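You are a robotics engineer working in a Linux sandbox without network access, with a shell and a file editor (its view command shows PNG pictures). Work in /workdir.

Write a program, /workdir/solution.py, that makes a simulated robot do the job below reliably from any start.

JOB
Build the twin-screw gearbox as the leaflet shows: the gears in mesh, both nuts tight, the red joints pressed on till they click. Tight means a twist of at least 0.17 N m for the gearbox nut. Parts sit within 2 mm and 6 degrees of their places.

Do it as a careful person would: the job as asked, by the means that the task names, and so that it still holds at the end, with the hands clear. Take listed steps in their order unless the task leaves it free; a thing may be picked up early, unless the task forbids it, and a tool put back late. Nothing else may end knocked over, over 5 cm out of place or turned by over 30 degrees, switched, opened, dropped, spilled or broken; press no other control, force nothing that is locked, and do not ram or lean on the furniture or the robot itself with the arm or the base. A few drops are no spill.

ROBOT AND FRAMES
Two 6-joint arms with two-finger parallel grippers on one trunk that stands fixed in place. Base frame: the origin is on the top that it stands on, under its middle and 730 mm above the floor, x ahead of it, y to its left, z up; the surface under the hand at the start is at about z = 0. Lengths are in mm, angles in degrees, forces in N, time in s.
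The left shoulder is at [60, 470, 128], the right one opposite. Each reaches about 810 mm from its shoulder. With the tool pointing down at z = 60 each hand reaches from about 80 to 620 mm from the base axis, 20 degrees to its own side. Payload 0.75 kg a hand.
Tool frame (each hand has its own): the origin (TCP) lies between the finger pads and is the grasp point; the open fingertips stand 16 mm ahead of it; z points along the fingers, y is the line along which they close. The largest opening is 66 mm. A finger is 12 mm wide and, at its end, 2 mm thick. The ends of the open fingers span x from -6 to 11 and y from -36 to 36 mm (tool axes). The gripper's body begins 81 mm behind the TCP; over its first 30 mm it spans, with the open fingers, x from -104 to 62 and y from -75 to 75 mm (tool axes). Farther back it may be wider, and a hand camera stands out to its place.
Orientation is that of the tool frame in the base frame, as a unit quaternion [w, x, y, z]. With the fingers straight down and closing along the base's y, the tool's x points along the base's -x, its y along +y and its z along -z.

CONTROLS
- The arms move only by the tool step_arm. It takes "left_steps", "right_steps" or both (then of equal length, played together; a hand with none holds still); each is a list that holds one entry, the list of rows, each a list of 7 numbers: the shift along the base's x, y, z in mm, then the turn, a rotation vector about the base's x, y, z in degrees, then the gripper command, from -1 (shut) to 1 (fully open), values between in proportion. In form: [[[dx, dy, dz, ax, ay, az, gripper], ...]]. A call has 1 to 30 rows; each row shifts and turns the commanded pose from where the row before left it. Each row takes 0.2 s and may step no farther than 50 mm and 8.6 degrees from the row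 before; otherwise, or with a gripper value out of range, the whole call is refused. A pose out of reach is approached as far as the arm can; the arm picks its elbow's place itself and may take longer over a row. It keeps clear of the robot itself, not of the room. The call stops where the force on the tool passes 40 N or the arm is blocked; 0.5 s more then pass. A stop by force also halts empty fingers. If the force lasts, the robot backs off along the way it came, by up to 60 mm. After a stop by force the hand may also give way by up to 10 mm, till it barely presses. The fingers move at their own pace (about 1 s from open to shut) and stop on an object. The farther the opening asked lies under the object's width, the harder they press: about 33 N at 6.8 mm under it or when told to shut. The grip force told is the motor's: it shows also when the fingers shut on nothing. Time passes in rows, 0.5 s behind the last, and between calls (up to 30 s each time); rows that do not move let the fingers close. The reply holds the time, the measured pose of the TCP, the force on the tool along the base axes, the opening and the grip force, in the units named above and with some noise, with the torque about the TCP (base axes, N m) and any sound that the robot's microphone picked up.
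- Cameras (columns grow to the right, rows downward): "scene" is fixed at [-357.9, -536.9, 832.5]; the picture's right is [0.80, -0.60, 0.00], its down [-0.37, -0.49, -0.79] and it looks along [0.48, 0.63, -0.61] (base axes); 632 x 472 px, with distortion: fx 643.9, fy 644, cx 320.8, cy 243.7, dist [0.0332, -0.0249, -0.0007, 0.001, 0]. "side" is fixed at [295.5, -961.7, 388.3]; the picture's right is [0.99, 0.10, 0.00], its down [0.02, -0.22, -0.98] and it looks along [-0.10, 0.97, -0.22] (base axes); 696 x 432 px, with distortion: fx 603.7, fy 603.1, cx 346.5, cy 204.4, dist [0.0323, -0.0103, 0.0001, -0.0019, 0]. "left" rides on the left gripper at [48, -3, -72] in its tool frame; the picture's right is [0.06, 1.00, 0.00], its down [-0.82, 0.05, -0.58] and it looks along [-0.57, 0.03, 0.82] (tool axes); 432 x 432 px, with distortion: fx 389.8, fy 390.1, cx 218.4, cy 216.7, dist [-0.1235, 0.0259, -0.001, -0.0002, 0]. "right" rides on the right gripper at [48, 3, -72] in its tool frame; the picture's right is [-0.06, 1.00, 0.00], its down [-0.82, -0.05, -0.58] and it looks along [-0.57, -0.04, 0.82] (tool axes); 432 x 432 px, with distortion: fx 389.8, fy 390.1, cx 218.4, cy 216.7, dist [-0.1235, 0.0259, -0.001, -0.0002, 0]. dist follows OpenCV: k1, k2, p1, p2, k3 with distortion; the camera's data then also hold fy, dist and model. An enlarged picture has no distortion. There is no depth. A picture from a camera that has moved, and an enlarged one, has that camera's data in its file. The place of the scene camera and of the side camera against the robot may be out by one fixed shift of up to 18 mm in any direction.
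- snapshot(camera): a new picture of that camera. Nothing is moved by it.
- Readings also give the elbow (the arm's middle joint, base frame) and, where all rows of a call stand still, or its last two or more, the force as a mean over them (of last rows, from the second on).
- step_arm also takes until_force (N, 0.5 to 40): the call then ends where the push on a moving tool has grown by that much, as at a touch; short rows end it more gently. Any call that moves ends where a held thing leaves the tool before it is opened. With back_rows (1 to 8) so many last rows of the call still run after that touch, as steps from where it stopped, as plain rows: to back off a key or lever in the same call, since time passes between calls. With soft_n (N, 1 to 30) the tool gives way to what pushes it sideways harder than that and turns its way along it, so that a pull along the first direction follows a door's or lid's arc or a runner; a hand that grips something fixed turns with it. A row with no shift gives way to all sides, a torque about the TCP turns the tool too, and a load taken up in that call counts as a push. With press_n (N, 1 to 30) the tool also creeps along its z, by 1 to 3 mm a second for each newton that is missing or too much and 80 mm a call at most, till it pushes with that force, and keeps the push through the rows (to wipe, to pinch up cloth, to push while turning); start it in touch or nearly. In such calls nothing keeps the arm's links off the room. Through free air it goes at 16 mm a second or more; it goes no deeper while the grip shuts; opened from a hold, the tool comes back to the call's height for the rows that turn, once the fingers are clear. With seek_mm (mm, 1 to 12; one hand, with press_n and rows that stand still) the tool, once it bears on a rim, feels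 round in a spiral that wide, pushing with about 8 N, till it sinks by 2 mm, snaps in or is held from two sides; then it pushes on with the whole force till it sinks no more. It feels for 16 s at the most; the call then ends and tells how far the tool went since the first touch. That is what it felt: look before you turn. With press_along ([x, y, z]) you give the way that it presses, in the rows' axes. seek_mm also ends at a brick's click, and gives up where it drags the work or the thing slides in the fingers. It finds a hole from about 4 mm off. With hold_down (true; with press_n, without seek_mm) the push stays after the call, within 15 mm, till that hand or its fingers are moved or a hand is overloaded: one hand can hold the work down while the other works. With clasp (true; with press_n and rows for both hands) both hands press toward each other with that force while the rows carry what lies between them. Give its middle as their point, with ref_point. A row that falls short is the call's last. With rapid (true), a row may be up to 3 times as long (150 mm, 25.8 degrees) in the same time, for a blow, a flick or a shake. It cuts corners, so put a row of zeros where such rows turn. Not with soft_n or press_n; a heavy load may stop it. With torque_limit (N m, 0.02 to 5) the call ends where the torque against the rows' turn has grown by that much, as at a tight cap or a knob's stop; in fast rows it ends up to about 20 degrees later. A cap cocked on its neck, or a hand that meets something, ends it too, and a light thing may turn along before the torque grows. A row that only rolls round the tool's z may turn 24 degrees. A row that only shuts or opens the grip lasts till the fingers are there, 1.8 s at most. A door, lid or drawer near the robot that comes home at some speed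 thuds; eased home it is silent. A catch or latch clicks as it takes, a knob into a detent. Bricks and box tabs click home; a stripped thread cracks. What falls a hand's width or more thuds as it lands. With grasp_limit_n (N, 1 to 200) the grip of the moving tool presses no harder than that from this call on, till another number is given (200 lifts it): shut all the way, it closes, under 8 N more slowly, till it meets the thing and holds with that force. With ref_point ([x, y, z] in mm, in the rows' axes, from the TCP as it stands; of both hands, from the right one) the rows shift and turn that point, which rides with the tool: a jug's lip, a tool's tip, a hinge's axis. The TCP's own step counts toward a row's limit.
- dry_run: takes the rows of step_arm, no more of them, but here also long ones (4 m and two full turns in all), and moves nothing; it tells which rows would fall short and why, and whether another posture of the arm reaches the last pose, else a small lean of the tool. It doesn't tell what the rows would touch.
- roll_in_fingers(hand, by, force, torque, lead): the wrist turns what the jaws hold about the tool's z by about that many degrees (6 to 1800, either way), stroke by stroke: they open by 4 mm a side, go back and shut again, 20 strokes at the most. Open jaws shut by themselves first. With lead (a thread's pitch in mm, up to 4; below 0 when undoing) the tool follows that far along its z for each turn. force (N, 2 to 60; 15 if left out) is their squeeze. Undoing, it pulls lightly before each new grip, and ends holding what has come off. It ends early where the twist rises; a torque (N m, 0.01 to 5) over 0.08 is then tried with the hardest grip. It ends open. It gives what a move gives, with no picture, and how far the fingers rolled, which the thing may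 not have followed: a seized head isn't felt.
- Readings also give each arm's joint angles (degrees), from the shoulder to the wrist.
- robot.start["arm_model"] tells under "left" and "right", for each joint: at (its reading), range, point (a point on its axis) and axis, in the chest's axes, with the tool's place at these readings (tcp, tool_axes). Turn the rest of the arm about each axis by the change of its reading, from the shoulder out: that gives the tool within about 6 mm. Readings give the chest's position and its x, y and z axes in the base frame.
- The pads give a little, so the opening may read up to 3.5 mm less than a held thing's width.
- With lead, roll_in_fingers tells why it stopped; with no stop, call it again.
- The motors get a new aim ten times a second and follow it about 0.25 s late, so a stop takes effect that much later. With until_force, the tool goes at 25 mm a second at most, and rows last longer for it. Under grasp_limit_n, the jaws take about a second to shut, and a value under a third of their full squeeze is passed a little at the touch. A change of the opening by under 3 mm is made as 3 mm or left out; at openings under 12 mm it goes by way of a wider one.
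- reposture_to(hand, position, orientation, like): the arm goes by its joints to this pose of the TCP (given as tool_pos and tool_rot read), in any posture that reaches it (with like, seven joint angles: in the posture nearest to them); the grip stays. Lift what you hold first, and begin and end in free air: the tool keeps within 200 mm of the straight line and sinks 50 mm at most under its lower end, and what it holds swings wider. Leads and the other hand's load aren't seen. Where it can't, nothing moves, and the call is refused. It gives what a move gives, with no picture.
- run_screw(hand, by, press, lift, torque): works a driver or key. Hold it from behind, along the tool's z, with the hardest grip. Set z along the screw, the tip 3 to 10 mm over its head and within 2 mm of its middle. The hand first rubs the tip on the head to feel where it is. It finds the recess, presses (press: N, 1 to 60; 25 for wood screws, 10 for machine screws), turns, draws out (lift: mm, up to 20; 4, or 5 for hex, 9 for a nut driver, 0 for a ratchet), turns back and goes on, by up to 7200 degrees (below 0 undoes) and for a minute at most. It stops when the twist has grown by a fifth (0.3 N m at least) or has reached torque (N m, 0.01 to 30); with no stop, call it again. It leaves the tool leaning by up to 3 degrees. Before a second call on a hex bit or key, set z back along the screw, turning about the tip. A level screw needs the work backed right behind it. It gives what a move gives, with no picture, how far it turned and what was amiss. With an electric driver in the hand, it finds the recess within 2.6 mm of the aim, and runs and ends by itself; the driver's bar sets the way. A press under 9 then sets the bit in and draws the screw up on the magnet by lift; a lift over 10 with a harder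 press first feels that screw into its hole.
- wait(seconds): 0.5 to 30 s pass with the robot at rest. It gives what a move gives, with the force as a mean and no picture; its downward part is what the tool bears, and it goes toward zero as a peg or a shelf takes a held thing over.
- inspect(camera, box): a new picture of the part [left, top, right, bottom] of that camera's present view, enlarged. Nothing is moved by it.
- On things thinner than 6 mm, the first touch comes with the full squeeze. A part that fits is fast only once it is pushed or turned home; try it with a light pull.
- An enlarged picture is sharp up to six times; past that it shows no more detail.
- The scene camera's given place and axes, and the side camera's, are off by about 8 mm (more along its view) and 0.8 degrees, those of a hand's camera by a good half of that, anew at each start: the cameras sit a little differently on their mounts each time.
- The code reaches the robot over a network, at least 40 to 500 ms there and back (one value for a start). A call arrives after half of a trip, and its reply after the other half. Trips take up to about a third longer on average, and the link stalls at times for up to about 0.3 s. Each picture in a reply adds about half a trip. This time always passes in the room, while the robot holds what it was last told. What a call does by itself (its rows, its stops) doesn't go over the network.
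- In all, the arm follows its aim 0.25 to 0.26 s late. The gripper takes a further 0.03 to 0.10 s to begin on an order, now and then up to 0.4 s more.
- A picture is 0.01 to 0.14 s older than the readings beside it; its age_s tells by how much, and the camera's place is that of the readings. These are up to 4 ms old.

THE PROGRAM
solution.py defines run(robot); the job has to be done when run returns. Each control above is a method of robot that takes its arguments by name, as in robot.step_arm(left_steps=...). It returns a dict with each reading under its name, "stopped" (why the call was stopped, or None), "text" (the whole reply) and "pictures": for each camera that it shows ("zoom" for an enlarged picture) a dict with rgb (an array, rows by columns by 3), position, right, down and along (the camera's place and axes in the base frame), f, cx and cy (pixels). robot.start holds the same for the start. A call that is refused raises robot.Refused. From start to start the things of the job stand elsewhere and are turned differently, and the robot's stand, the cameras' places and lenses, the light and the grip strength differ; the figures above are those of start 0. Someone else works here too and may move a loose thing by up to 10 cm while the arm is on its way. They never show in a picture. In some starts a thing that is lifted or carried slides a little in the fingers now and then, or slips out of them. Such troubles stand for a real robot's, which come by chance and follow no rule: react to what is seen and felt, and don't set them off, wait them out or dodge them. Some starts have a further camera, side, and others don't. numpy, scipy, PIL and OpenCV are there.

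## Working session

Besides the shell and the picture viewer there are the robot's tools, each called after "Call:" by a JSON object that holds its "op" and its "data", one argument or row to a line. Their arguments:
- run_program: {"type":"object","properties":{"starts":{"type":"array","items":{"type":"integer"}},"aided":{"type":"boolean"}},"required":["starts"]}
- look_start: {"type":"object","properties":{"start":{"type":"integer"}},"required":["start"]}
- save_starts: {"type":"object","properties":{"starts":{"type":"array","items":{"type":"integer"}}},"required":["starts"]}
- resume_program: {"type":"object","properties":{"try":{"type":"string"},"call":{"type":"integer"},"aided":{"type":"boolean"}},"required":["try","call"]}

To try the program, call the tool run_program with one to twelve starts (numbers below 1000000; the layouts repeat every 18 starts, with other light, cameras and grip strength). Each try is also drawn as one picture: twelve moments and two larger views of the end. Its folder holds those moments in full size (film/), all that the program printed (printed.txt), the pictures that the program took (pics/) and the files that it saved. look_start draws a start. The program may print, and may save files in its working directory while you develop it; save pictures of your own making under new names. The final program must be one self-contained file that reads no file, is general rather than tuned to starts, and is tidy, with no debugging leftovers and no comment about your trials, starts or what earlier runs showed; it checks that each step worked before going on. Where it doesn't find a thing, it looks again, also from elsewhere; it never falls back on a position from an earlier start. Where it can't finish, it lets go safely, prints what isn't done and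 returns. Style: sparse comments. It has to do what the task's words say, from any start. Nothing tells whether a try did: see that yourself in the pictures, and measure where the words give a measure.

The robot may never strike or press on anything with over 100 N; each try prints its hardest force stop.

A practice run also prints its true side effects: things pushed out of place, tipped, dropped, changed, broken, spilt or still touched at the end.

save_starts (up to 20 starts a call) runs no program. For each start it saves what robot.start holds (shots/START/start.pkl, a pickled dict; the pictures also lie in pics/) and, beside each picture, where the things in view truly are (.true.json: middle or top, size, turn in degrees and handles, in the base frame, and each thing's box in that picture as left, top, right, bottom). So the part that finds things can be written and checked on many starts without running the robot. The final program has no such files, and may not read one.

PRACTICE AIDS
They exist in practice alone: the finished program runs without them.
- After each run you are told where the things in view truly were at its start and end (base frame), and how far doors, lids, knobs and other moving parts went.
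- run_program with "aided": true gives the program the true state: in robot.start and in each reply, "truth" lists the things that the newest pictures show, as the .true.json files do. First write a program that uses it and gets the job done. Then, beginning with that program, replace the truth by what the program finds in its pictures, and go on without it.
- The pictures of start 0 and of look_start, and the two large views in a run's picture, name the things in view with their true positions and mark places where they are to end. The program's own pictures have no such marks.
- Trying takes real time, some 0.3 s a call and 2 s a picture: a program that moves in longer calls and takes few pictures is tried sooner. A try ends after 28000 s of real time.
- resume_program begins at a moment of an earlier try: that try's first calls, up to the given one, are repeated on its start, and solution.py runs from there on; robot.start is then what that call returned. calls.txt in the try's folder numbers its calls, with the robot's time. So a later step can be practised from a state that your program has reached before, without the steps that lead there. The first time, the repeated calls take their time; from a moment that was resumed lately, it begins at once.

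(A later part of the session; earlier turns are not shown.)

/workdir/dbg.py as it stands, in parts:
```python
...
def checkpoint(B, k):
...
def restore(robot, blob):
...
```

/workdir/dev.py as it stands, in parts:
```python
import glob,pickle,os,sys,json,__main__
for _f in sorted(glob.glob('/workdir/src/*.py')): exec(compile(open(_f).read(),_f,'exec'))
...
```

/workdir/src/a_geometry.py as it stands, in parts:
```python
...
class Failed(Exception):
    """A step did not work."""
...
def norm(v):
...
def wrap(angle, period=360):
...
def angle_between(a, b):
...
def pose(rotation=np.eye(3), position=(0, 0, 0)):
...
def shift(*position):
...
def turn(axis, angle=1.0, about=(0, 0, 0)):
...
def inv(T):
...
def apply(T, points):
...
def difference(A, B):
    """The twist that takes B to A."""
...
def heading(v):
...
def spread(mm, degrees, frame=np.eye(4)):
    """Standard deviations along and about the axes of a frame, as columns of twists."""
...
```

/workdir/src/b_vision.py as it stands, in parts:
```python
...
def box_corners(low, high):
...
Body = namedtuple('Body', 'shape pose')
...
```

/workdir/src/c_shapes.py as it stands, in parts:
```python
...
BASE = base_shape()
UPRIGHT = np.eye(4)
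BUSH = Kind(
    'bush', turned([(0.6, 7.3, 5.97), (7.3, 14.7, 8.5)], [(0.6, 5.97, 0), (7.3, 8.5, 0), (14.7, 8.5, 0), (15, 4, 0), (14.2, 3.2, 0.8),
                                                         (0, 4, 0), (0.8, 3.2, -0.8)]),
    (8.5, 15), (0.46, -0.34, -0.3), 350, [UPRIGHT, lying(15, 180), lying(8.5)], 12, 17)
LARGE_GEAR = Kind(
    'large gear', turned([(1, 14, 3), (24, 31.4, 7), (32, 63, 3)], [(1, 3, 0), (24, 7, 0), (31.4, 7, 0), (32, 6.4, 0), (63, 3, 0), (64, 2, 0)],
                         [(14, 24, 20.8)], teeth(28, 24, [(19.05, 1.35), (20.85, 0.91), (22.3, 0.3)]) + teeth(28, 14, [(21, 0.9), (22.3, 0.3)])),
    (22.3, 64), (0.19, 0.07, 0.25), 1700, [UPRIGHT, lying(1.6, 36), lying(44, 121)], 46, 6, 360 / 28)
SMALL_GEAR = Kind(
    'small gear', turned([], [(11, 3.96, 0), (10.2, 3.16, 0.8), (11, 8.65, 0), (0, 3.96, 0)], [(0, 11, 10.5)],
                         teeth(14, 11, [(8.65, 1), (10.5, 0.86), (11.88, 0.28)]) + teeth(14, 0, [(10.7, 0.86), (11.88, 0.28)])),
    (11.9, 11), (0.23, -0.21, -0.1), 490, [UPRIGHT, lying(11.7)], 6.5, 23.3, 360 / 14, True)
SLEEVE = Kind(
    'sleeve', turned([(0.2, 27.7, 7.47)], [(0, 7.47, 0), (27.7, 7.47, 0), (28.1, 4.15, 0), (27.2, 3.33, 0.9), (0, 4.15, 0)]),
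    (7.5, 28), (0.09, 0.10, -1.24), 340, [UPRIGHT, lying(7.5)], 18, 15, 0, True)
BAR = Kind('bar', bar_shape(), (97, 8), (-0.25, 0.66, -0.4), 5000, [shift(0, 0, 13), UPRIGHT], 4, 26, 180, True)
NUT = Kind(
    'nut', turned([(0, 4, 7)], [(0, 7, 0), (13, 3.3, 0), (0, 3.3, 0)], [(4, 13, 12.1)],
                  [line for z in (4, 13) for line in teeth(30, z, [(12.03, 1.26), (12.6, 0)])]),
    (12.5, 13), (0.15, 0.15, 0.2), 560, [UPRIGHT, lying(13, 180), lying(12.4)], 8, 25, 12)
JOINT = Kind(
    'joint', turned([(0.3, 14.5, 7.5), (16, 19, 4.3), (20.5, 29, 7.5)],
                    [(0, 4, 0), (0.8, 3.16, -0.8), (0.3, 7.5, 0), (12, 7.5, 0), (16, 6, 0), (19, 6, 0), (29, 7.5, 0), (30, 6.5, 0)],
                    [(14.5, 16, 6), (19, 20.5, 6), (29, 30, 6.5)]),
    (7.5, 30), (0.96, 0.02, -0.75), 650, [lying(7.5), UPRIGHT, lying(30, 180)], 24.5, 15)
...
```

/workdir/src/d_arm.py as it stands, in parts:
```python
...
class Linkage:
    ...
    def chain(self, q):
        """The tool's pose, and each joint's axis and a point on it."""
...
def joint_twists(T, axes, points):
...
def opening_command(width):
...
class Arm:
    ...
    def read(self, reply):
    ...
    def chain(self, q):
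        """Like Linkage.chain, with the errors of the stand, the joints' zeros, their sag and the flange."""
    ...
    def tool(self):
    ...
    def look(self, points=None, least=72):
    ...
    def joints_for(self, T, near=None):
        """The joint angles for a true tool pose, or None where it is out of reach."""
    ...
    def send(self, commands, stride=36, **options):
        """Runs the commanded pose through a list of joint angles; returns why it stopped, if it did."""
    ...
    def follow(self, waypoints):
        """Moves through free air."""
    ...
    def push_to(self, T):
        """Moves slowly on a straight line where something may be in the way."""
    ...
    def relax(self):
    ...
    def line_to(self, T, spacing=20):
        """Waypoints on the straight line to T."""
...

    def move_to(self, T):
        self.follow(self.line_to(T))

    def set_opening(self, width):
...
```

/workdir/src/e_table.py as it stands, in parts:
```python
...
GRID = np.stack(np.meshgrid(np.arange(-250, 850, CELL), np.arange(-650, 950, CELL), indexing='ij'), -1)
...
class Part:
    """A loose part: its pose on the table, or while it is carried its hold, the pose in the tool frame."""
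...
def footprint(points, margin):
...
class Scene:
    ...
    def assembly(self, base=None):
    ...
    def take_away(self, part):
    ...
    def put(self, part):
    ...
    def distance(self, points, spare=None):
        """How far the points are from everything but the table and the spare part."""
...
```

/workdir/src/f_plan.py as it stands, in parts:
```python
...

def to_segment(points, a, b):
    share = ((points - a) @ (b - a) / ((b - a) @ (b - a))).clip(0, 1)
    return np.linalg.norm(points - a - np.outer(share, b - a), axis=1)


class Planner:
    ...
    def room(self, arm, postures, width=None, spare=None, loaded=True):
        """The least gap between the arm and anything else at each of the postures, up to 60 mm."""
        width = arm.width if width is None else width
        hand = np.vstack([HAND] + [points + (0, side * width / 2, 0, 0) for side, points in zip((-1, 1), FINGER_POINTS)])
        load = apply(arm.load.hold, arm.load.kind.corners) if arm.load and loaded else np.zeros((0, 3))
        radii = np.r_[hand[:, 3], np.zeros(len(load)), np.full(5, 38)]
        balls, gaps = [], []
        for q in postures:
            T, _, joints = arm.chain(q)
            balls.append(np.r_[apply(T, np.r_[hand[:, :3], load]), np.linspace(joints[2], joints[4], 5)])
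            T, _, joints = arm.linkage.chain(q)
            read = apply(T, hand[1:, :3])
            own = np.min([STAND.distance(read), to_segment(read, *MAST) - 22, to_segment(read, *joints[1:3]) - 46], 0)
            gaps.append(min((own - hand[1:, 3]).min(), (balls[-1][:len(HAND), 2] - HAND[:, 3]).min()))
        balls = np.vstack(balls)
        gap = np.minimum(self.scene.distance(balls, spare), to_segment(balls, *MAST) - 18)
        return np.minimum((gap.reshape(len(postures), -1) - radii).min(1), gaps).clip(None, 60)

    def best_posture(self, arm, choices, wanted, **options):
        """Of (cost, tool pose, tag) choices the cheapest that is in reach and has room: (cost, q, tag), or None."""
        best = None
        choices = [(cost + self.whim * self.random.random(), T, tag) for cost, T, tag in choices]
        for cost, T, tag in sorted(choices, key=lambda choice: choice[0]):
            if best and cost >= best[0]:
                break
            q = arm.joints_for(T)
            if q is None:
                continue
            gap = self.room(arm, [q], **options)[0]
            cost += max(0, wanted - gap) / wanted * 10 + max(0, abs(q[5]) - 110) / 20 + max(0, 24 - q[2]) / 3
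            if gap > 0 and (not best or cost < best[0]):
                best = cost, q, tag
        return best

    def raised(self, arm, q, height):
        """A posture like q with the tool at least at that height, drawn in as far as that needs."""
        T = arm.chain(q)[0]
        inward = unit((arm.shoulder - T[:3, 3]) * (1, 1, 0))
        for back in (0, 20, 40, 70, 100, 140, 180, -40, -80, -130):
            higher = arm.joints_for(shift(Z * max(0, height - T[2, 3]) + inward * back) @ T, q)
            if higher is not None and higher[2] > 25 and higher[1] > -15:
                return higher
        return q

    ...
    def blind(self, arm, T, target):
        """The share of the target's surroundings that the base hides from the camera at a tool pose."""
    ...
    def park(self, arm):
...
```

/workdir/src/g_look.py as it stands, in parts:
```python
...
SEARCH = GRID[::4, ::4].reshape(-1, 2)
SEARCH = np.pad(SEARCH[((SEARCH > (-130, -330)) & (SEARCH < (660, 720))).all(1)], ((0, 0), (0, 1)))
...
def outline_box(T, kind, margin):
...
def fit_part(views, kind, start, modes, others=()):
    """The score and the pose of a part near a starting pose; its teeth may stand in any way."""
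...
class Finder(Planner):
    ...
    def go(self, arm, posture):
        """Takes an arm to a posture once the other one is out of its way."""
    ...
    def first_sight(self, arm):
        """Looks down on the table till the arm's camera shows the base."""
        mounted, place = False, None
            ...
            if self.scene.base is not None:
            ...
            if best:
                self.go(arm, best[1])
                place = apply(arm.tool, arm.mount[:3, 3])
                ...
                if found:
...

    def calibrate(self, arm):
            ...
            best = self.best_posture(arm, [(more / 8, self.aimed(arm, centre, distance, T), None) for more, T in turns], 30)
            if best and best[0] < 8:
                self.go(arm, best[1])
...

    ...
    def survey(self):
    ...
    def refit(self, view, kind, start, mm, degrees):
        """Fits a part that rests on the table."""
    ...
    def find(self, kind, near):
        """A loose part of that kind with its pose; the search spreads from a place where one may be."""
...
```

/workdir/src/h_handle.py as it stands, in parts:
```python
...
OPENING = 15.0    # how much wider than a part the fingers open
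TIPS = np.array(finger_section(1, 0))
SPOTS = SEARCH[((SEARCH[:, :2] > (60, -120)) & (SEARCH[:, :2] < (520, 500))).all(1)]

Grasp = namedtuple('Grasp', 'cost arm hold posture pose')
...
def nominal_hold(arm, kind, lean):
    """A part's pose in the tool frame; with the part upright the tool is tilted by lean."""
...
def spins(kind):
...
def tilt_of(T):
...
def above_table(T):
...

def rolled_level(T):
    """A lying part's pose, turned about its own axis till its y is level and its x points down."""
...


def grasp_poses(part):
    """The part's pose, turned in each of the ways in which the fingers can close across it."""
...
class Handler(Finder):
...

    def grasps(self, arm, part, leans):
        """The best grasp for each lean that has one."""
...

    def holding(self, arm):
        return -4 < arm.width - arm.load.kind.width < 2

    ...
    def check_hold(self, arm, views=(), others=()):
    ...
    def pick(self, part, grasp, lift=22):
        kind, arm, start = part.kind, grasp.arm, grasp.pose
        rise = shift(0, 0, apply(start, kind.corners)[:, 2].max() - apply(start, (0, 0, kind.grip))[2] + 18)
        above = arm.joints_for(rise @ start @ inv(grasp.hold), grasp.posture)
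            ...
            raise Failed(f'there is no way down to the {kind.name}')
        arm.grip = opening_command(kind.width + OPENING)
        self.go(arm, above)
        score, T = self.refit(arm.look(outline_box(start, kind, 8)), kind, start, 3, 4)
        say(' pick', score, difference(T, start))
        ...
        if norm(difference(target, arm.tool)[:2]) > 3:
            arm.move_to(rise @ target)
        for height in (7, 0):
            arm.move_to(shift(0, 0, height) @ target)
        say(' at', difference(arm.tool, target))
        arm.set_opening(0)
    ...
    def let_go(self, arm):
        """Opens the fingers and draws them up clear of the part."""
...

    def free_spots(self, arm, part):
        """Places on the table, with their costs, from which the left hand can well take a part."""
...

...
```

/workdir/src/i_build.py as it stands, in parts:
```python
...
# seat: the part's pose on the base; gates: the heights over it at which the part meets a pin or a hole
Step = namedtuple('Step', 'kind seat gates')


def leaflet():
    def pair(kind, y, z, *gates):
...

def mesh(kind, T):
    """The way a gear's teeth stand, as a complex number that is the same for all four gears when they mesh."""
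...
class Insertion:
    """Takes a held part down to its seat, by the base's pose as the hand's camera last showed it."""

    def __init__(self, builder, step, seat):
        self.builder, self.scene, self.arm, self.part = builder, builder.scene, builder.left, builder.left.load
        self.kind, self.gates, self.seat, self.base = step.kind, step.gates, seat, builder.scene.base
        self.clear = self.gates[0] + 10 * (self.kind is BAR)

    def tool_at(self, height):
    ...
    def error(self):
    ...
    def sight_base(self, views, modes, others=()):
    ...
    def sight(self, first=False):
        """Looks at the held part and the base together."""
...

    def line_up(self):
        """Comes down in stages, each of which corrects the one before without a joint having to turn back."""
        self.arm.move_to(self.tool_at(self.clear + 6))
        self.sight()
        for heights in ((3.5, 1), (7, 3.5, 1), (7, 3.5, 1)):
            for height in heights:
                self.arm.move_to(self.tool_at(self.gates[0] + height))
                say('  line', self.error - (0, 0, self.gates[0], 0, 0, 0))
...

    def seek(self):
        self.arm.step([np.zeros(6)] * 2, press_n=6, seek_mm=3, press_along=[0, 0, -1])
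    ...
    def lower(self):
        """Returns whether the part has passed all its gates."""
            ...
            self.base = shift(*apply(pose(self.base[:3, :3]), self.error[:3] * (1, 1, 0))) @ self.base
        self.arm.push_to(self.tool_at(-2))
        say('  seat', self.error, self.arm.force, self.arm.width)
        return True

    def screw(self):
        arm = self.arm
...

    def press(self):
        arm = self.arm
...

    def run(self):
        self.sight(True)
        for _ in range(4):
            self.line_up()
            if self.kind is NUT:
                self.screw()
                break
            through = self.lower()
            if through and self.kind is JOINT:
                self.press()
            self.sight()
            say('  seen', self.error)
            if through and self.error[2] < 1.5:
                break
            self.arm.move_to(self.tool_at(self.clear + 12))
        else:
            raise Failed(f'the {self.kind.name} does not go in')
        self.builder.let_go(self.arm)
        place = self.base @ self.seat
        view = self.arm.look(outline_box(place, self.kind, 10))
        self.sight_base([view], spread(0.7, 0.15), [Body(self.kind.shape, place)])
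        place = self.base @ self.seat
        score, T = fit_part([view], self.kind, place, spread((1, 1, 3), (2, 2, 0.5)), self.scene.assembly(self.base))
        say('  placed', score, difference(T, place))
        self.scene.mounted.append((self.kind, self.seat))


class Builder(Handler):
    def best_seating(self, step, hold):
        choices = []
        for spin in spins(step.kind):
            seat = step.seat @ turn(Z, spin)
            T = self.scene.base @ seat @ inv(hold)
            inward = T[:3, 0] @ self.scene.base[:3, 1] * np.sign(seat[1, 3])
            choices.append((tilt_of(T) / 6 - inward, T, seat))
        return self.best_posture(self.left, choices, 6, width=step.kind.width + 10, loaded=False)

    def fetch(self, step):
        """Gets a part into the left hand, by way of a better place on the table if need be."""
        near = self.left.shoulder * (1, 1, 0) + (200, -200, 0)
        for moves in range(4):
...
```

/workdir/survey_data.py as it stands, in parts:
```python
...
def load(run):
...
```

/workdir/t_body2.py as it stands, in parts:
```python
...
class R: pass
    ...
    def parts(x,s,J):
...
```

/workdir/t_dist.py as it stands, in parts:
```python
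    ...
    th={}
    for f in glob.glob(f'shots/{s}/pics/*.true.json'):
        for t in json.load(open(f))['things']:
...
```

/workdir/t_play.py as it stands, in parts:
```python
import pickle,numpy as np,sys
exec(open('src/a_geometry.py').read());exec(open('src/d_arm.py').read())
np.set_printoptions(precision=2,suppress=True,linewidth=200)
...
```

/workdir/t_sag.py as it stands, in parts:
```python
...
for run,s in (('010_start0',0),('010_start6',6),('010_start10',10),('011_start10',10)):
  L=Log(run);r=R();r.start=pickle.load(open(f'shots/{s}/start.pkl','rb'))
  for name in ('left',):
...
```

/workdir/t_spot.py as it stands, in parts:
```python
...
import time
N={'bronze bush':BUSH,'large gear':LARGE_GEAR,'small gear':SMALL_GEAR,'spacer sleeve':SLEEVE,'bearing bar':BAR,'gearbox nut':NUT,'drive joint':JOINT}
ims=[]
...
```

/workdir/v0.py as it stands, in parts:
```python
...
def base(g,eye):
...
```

View /tmp/m.png

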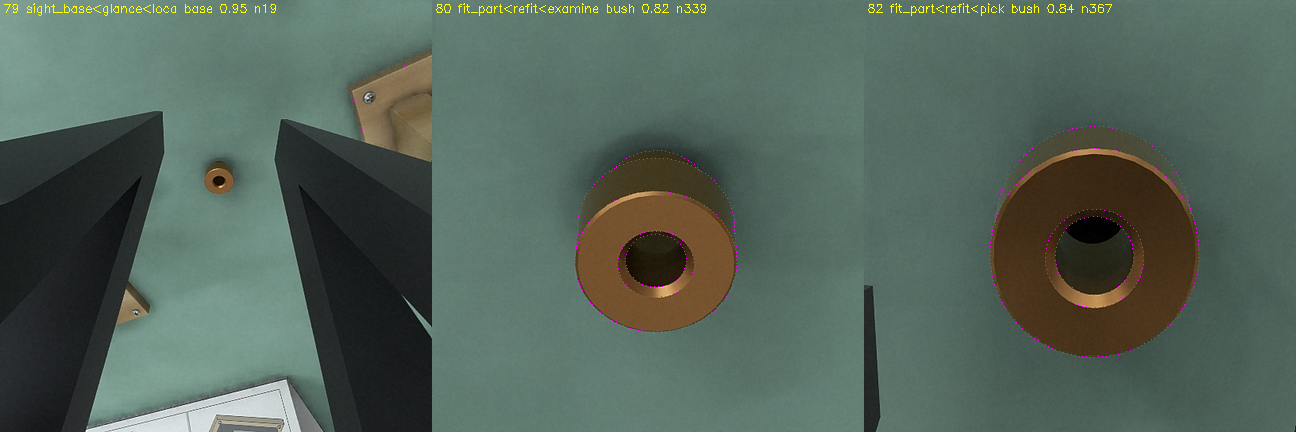

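```bash
cd /workdir && python3 - <<'EOF'
s=open('src/d_arm.py').read()
s=s.replace('''    def move_to(self, T):
        self.follow(self.line_to(T))
''','''    def move_to(self, T, within=None, tries=4):
        """Goes straight to T, again and again till it is within (sideways, up) of it; returns whether it is."""
        for _ in range(tries):
            self.follow(self.line_to(T))
            miss = difference(T, self.tool)
            if within is None or (norm(miss[:2]) < within[0] and abs(miss[2]) < within[1]):
                return True
        return False
''')
open('src/d_arm.py','w').write(s)

s=open('src/f_plan.py').read()
s=s.replace('''        """The least gap between the arm and anything else at each of the postures, up to 60 mm."""
        width = arm.width if width is None else width
''','''        """The least gap between the arm and anything else at each of the postures, up to 60 mm.

        With a width, the hand is at work: its fingers may come closer, and their gaps count threefold.
        """
        width, closeness = (arm.width, 1) if width is None else (width, 3)
''')
s=s.replace('''        return np.minimum((gap.reshape(len(postures), -1) - radii).min(1), gaps).clip(None, 60)
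''','''        gap = (gap.reshape(len(postures), -1) - radii) * np.where(radii < 5, closeness, 1)
        return np.minimum(gap.min(1), gaps).clip(None, 60)
''')
i=s.index("    def best_posture(");j=s.index("    def raised(")
s=s[:i]+'''    def best_posture(self, arm, choices, wanted, rise=0, **options):
        """Of (cost, tool pose, tag) choices the cheapest that has room and is in reach, also from `rise` above."""
        best = None
        choices = [(cost + self.whim * self.random.random(), T, tag) for cost, T, tag in choices]
        for cost, T, tag in sorted(choices, key=lambda choice: choice[0]):
            if best and cost >= best.cost:
                break
            q = arm.joints_for(T)
            above = arm.joints_for(shift(0, 0, rise) @ T, q) if rise and q is not None else q
            if above is None:
                continue
            gap = self.room(arm, [q], **options)[0]
            stretch = max(0, (44 if rise else 26) - min(q[2], above[2]))
            cost += max(0, wanted - gap) / wanted * 10 + max(0, abs(q[5]) - 110) / 20 + stretch / 3
            if gap > 0 and (not best or cost < best.cost):
                best = Choice(cost, above, tag)
        return best

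'''+s[j:]
s=s.replace('''

def to_segment(''','''
Choice = namedtuple('Choice', 'cost posture tag')


def to_segment(''')
open('src/f_plan.py','w').write(s)

s=open('src/g_look.py').read()
s=s.replace("best[0] < 8:","best.cost < 8:").replace("self.go(arm, best[1])","self.go(arm, best.posture)")
open('src/g_look.py','w').write(s)

s=open('src/h_handle.py').read()
i=s.index("    def grasps(");j=s.index("    def holding(")
s=s[:i]+'''    def best_grasp(self, arm, part, lean):
        hold, choices = nominal_hold(arm, part.kind, lean), []
        for P in grasp_poses(part):
            T = above_table(P @ inv(hold))
            if tilt_of(T) < 52:
                choices.append((tilt_of(T) / 12 + 6 * self.blind(arm, shift(25 * Z) @ T, part.place), T, P))
        best = choices and self.best_posture(arm, choices, 12, headroom(part.kind, choices[0][2]), width=part.kind.width + OPENING, spare=part)
        return best and Grasp(best.cost, arm, hold, best.posture, best.tag)

'''+s[j:]
s=s.replace('''def rolled_level(T):''','''def headroom(kind, T):
    """How far above its grip the hand has to be to pass over a part."""
    return apply(T, kind.corners)[:, 2].max() - apply(T, (0, 0, kind.grip))[2] + 18


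def rolled_level(T):''')
i=s.index("        rise = shift(0, 0, apply(start");j=s.index("        score, T = self.refit(")
s=s[:i]+'''        arm.grip = opening_command(kind.width + OPENING)
        self.go(arm, grasp.posture)
'''+s[j:]
s=s.replace('''            arm.move_to(rise @ target)
        for height in (7, 0):
            arm.move_to(shift(0, 0, height) @ target)
''','''            arm.move_to(shift(0, 0, headroom(kind, start)) @ target, (3, 6))
        arm.move_to(shift(0, 0, 7) @ target)
        if not arm.move_to(target, (1.5, 1.3), 5) and norm(difference(target, arm.tool)[:3]) > 3:
            raise Failed(f'the fingers do not get down to the {kind.name}')
''')
i=s.index("    def free_spots(")
s=s[:i]+'''    def free_spots(self, arm, taker, part):
        """Places on the table, with their costs, where one hand can put a part for a hand to take it well."""
        reach = [np.linalg.norm((SPOTS - a.shoulder)[:, :2], axis=1) for a in (taker, arm)]
        gap = self.scene.distance(SPOTS + 10 * Z, part)
        to_base = BASE.distance(apply(inv(self.scene.base), SPOTS + 5 * Z))
        cost = (45 - gap).clip(0) / 4 + (80 - to_base).clip(0) / 12 + np.linalg.norm(SPOTS - part.place, axis=1) / 150
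        cost += (abs(reach[0] - 385) - 145).clip(0) / 8 + (reach[1] - 550).clip(0) / 30
        cost += (170 - np.linalg.norm(SPOTS, axis=1)).clip(0) / 10 + 1000 * (gap < part.kind.width / 2 + 8)
        return [(cost[k], SPOTS[k]) for k in np.argsort(cost)[:16] if cost[k] < 1000]

    def best_rest(self, arm, taker, part, hold):
        """Where to put a part down, upright if that can be."""
        kind, choices, spots = part.kind, [], self.free_spots(arm, taker, part)
        rests = [(0, UPRIGHT)] + [(9, rest @ turn(Z, spin)) for rest in kind.rests for spin in (0, 180) if abs(rest[2, 2]) < 0.1]
        for more, rest in rests:
            tilt = tilt_of(rest @ inv(hold))
            for (cost, spot), yaw in itertools.product(spots if tilt < 58 else [], range(0, 360, 30)):
                P = shift(spot) @ turn(Z, yaw) @ rest
                if kind is BAR:
                    cost += max(0, 15 - self.scene.distance(apply(P, kind.corners), part).min())
                if more:
                    cost += angle_between(P[:3, 2], (taker.shoulder - spot) * (1, 1, 0)) / 30
                choices.append((more + cost + tilt / 12, P @ inv(hold), P))
        return self.best_posture(arm, choices, 12, 25, width=kind.width + OPENING, spare=part, loaded=False)

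    def put_down(self, arm, taker):
        part = arm.load
        best = self.best_rest(arm, taker, part, part.hold)
        if not best:
            raise Failed(f'there is no place for the {part.kind.name}')
        say(' put down at', best.tag[:3, 3], best.tag[:3, 2], best.cost)
        self.go(arm, best.posture)
        self.check_hold(arm)
        arm.move_to(shift(0, 0, 6) @ best.tag @ inv(part.hold))
        arm.push_to(shift(0, 0, -2.5) @ best.tag @ inv(part.hold))
        say(' down', difference(arm.tool @ part.hold, best.tag), arm.force)
        self.let_go(arm)
        part.pose = best.tag
        self.scene.put(part)


'''
s=s.replace("SPOTS = SEARCH[((SEARCH[:, :2] > (60, -120))","SPOTS = SEARCH[((SEARCH[:, :2] > (60, -220))")
open('src/h_handle.py','w').write(s)

s=open('src/i_build.py').read()
s=s.replace('''    def __init__(self, builder, step, seat):
        self.builder, self.scene, self.arm, self.part = builder, builder.scene, builder.left, builder.left.load
        self.kind, self.gates, self.seat, self.base = step.kind, step.gates, seat, builder.scene.base
        self.clear = self.gates[0] + 10 * (self.kind is BAR)
''','''    def __init__(self, builder, arm, step, seat):
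        self.builder, self.scene, self.arm, self.part = builder, builder.scene, arm, arm.load
        self.kind, self.gates, self.seat, self.base = step.kind, step.gates, seat, builder.scene.base
        self.hover = hover_height(step)
''')
s=s.replace('''def mesh(kind, T):''','''def hover_height(step):
    return step.gates[0] + 14 + 10 * (step.kind is BAR)


def mesh(kind, T):''')
i=s.index("    def line_up(");j=s.index("    def seek(")
s=s[:i]+'''    def line_up(self):
        self.arm.move_to(self.tool_at(self.hover - 7))
        self.sight()
        self.arm.move_to(self.tool_at(self.gates[0] + 2.5), (0.7, 2.5), 6)
        say('  line', self.error - (0, 0, self.gates[0], 0, 0, 0))

'''+s[j:]
s=s.replace("self.arm.push_to(self.tool_at(-2))\n        say('  seat'","self.arm.push_to(self.tool_at(self.stop - 2))\n        say('  seat'")
s=s.replace("        self.hover = hover_height(step)\n","        self.hover, self.stop = hover_height(step), THREAD * (step.kind is NUT)\n")
s=s.replace('''Step = namedtuple('Step', 'kind seat gates')
''','''Step = namedtuple('Step', 'kind seat gates')
THREAD, PITCH = 6.1, 1.0    # a nut slides down its stud to this height, where its thread takes
TWIST = 0.29    # N m as read; the wrist's friction takes up to 0.06 of it
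''')
i=s.index("    def screw(");j=s.index("    def press(")
s=s[:i]+'''    def twist(self):
        return -np.array(self.arm.reply[self.arm.name + '_ft_torque']) @ self.arm.tool[:3, 2]

    def regrip(self, height):
        """Winds the wrist back and shuts the fingers on the nut, with the wrist's axis on the stud's."""
        arm = self.arm
        arm.follow([np.r_[arm.q[:5], 155]])
        self.part.hold = nominal_hold(arm, NUT, 0)
        self.seat = self.seat @ turn(Z, heading((inv(self.base @ self.seat) @ arm.tool @ self.part.hold)[:3, 0]))
        arm.move_to(self.tool_at(height - 0.7), (0.8, 1.2), 6)
        arm.set_opening(0)
        say('  regrip', self.error - (0, 0, height, 0, 0, 0), arm.width)
        if not self.builder.holding(arm):
            raise Failed('the fingers missed the nut')

    def roll(self, angle, pace, sink=0.0):
        """Turns the wrist alone, following the thread; returns whether the twist stopped it."""
        arm = self.arm
        rates = joint_twists(*arm.linkage.chain(arm.command))
        goal = arm.command + np.linalg.solve(rates, [0, 0, -angle / 360 * PITCH - sink, 0, 0, 0]) - np.eye(6)[5] * angle
        return arm.send(list(np.linspace(arm.command, goal, int(angle / pace) + 2)[1:]), torque_limit=0.15)

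    def tighten(self):
        """Winds the wrist on degree by degree; returns whether the nut stands the twist."""
        twists = []
        while len(twists) < 10:
            self.arm.send([self.arm.command - np.eye(6)[5] * (1 if len(twists) < 2 or twists[-1] < TWIST else 0)])
            twists.append(self.twist())
            if len(twists) > 1 and min(twists[-2:]) > TWIST:
                break
        say('  twists', np.array(twists), self.arm.q[5])
        return min(twists[-2:]) > TWIST or min(twists[-5:]) > TWIST - 0.05

    def screw(self):
        arm, height = self.arm, THREAD
        for stroke in range(14):
            arm.relax()
            arm.set_opening(NUT.width + 11)
            self.regrip(max(height, 0))
            tight, sink = False, 2.0 * (stroke == 0)
            while arm.q[5] > -145 and not tight:
                before, free = arm.q[5], (height - 0.6) / PITCH * 360
                fast = free > 20
                stopped = self.roll(min(before + 155, free) if fast else before + 155, 6.9 if fast else 2, sink)
                height, sink = height - (before - arm.q[5]) / 360 * PITCH, 0
                say('  rolled', height, arm.q[5], self.error[:3], arm.force, self.twist(), arm.width)
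                tight = stopped and self.tighten()
            if tight:
                return

'''+s[j:]
i=s.index("    def run(self):")
s=s[:i]+'''    def run(self):
        self.sight(True)
        for _ in range(4):
            self.line_up()
            through = self.lower()
            if through and self.kind is JOINT:
                self.press()
            self.sight()
            say('  seen', self.error)
            if through and self.error[2] < self.stop + 1.5:
                break
            self.arm.move_to(self.tool_at(self.hover))
        else:
            raise Failed(f'the {self.kind.name} does not go in')
        if self.kind is NUT:
            self.screw()
        self.builder.let_go(self.arm)
        place = self.base @ self.seat
        view = self.arm.look(outline_box(place, self.kind, 10))
        self.sight_base([view], spread(0.7, 0.15), [Body(self.kind.shape, place)])
        place = self.base @ self.seat
        score, T = fit_part([view], self.kind, place, spread((1, 1, 3), (2, 2, 0.5)), self.scene.assembly(self.base))
        say('  placed', score, difference(T, place))
        self.scene.mounted.append((self.kind, self.seat))


class Builder(Handler):
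    def best_seating(self, arm, step, hold):
        choices = []
        for spin in spins(step.kind):
            seat = step.seat @ turn(Z, spin)
            T = self.scene.base @ seat @ inv(hold)
            inward = T[:3, 0] @ self.scene.base[:3, 1] * np.sign(seat[1, 3])
            choices.append((tilt_of(T) / 6 - inward + (arm is self.right), T, seat))
        return self.best_posture(arm, choices, 6, hover_height(step), width=step.kind.width + 10, loaded=False)

    def seatings(self, step):
        """(cost, arm, lean) for each way of holding a part in which it can be put in, the cheapest first."""
        leans = [0] if step.kind is NUT else [0, 10, -10, 20, -20, 30, -30, 45, -45]
        found = [(self.best_seating(arm, step, nominal_hold(arm, step.kind, lean)), arm, lean) for arm in self.arms for lean in leans]
        if not any(best for best, _, _ in found):
            raise Failed(f'no hand reaches the place of the {step.kind.name}')
        return sorted([(best.cost, arm, lean) for best, arm, lean in found if best], key=lambda way: way[0])

    def plan(self, part, seatings, detour):
        """The best grasp, and whether it leads straight to the seat or to another place on the table."""
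        least, plan = np.inf, None
        for cost, arm, lean in seatings:
            grasp = cost < least and self.best_grasp(arm, part, lean)
            if grasp and cost + grasp.cost < least:
                least, plan = cost + grasp.cost, (grasp, True)
        cost, taker = seatings[0][0] + detour, seatings[0][1]
        for lean, arm in itertools.product((0, 15, -15, 30, -30, 45, -45, 90, -90, 135, -135), self.arms):
            grasp = cost < least and self.best_grasp(arm, part, lean)
            rest = grasp and cost + grasp.cost < least and self.best_rest(arm, taker, part, grasp.hold)
            if rest and cost + grasp.cost + rest.cost < least:
                least, plan = cost + grasp.cost + rest.cost, (grasp, False)
        if not plan:
            raise Failed(f'the {part.kind.name} cannot be grasped')
        say(part.kind.name, part.place, part.pose[:3, 2], plan[0].arm.name, 'direct' if plan[1] else 'MOVE', least, plan[0].cost, 'lean', wrap(heading(plan[0].hold[[2, 0], 2]) - 180), plan[0].posture)
        return plan

    def fetch(self, step):
        """Gets a part into a hand, by way of a better place on the table if need be; returns that arm."""
        seatings = self.seatings(step)
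        taker = seatings[0][1]
        near = taker.shoulder * (1, 0.55, 0) + 200 * X
        for moves in range(4):
            part = self.find(step.kind, near)
            grasp, direct = self.plan(part, seatings, 6 + 10 * moves + 6 * (step.kind is JOINT))
            self.pick(part, grasp)
            if direct:
                return grasp.arm
            self.put_down(grasp.arm, taker)
            near = part.place
        raise Failed(f'the {step.kind.name} cannot be taken the right way up')

    def insert(self, arm, step):
        best = self.best_seating(arm, step, arm.load.hold)
        if not best:
            raise Failed(f'the {step.kind.name} cannot be brought to its place')
        say(' insert', best.cost, best.posture)
        self.go(arm, best.posture)
        Insertion(self, arm, step, best.tag).run()


'''
open('src/i_build.py','w').write(s)
EOF
cat > exp3.py <<'EOF'
def experiment(robot):
    if 'BLOB' in globals(): B,k0=restore(robot,BLOB)
    else:
        B=Builder(robot);B.survey();k0=0
    for k,step in list(enumerate(leaflet()))[k0:]:
        checkpoint(B,k)
        arm=B.working if B.working.load else B.fetch(step)
        checkpoint(B,k)
        B.insert(arm,step)
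    B.park(B.working)
EOF
cat > t_plan.py <<'EOF'
from dev import *
import time
def say(*a): OUT.append(a)
KN={'bronze bush':BUSH,'large gear':LARGE_GEAR,'small gear':SMALL_GEAR,'spacer sleeve':SLEEVE,'bearing bar':BAR,'gearbox nut':NUT,'drive joint':JOINT}
def truth(s):
    th={}
    for f in glob.glob(f'shots/{s}/pics/*.true.json'):
        for t in json.load(open(f))['things']: th[(t['name'],tuple(t['centre']))]=t
    return list(th.values())
def world(s):
    class R: pass
    r=R();r.start=pickle.load(open(f'shots/{s}/start.pkl','rb'));B=Builder(r);th=truth(s);sc=B.scene
    sc.base=shift(*BASES[s],0);sc.bare[:]=((GRID>(-100,-600))&(GRID<(620,640))).all(2)
    for t in th:
        if t['name'] in KN:
            k=KN[t['name']];p=Part(k,np.array([*t['centre'][:2],0]),1);p.pose=shift(*t['centre'][:2],0)@turn(Z,t['yaw'])@k.rests[1 if k is LARGE_GEAR and t['tilt']>20 else 0];sc.parts.append(p)
            sc.bare&=~footprint(apply(p.pose,k.corners),8)
    sc.bare&=~footprint(apply(sc.base,box_corners((-40,-108,0),(40,108,0))),10)
    return B
if __name__=='__main__':
  BASES=pickle.load(open('bases.pkl','rb'))
  for s in map(int,sys.argv[1:]):
    B=world(s);line=[];t0=time.time()
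    for step in leaflet():
        OUT=[]
        try:
            st=B.seatings(step);taker=st[0][1];near=taker.shoulder*(1,.55,0)+200*X
            part=min([p for p in B.scene.parts if p.kind is step.kind],key=lambda p:norm(p.place-near));txt=''
            for moves in range(4):
                g,d=B.plan(part,st,6+10*moves+6*(step.kind is JOINT));txt+='%s%+.0f(%.0f)'%(g.arm.name[0].upper(),OUT[-1][-2],OUT[-1][5])
                if d: break
                part.pose=B.best_rest(g.arm,taker,part,g.hold).tag;B.scene.gaps={};txt+='>'
        except Failed as e: txt='FAIL '+str(e)
        except ValueError: line.append('none');continue
        B.scene.take_away(part);B.scene.mounted.append((step.kind,step.seat));line.append(step.kind.name[:2]+':'+txt.replace('L+0','').replace('L-0',''))
    print(s,BASES[s],'%.0fs'%(time.time()-t0),' '.join(line),flush=True)
EOF
python3 - <<'EOF'
import json,glob,pickle
for s in range(18):
    th={}
    for f in glob.glob(f'/workdir/shots/{s}/pics/*.true.json'):
        for t in json.load(open(f))['things']: th[(t['name'],tuple(t['centre']))]=t
    print(s,[(k[0],k[1][:2]) for k in th if k[0] in('pump nut','gear holder','clamp bar','mast')], len(th))
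EOF
grep -rn "base" t_spot.py survey_data.py | head
```

```text
0 [('pump nut', (270.0, -295.0))] 16
1 [('pump nut', (270.0, -205.0))] 16
2 [('pump nut', (220.0, -205.0))] 16
3 [('pump nut', (220.0, -255.0))] 16
4 [('gear holder', (340.0, 285.0))] 16
5 [('gear holder', (340.0, 285.0))] 16
6 [('pump nut', (320.0, -255.0))] 16
7 [('pump nut', (320.0, -345.0))] 16
8 [] 16
9 [('pump nut', (320.0, -345.0))] 16
10 [('pump nut', (320.0, -255.0))] 16
11 [('pump nut', (320.0, -345.0))] 16
12 [('pump nut', (320.0, -255.0))] 16
13 [('pump nut', (320.0, -295.0))] 16
14 [('pump nut', (320.0, -345.0))] 16
15 [('pump nut', (320.0, -345.0))] 16
16 [] 16
17 [('pump nut', (320.0, -255.0))] 16
t_spot.py:6:    views,base,truth=load(run);hits={i:[] for i,t in enumerate(truth) if t['name'] in N};t0=time.time()
survey_data.py:13:    return views,G@L['base'],truth
```

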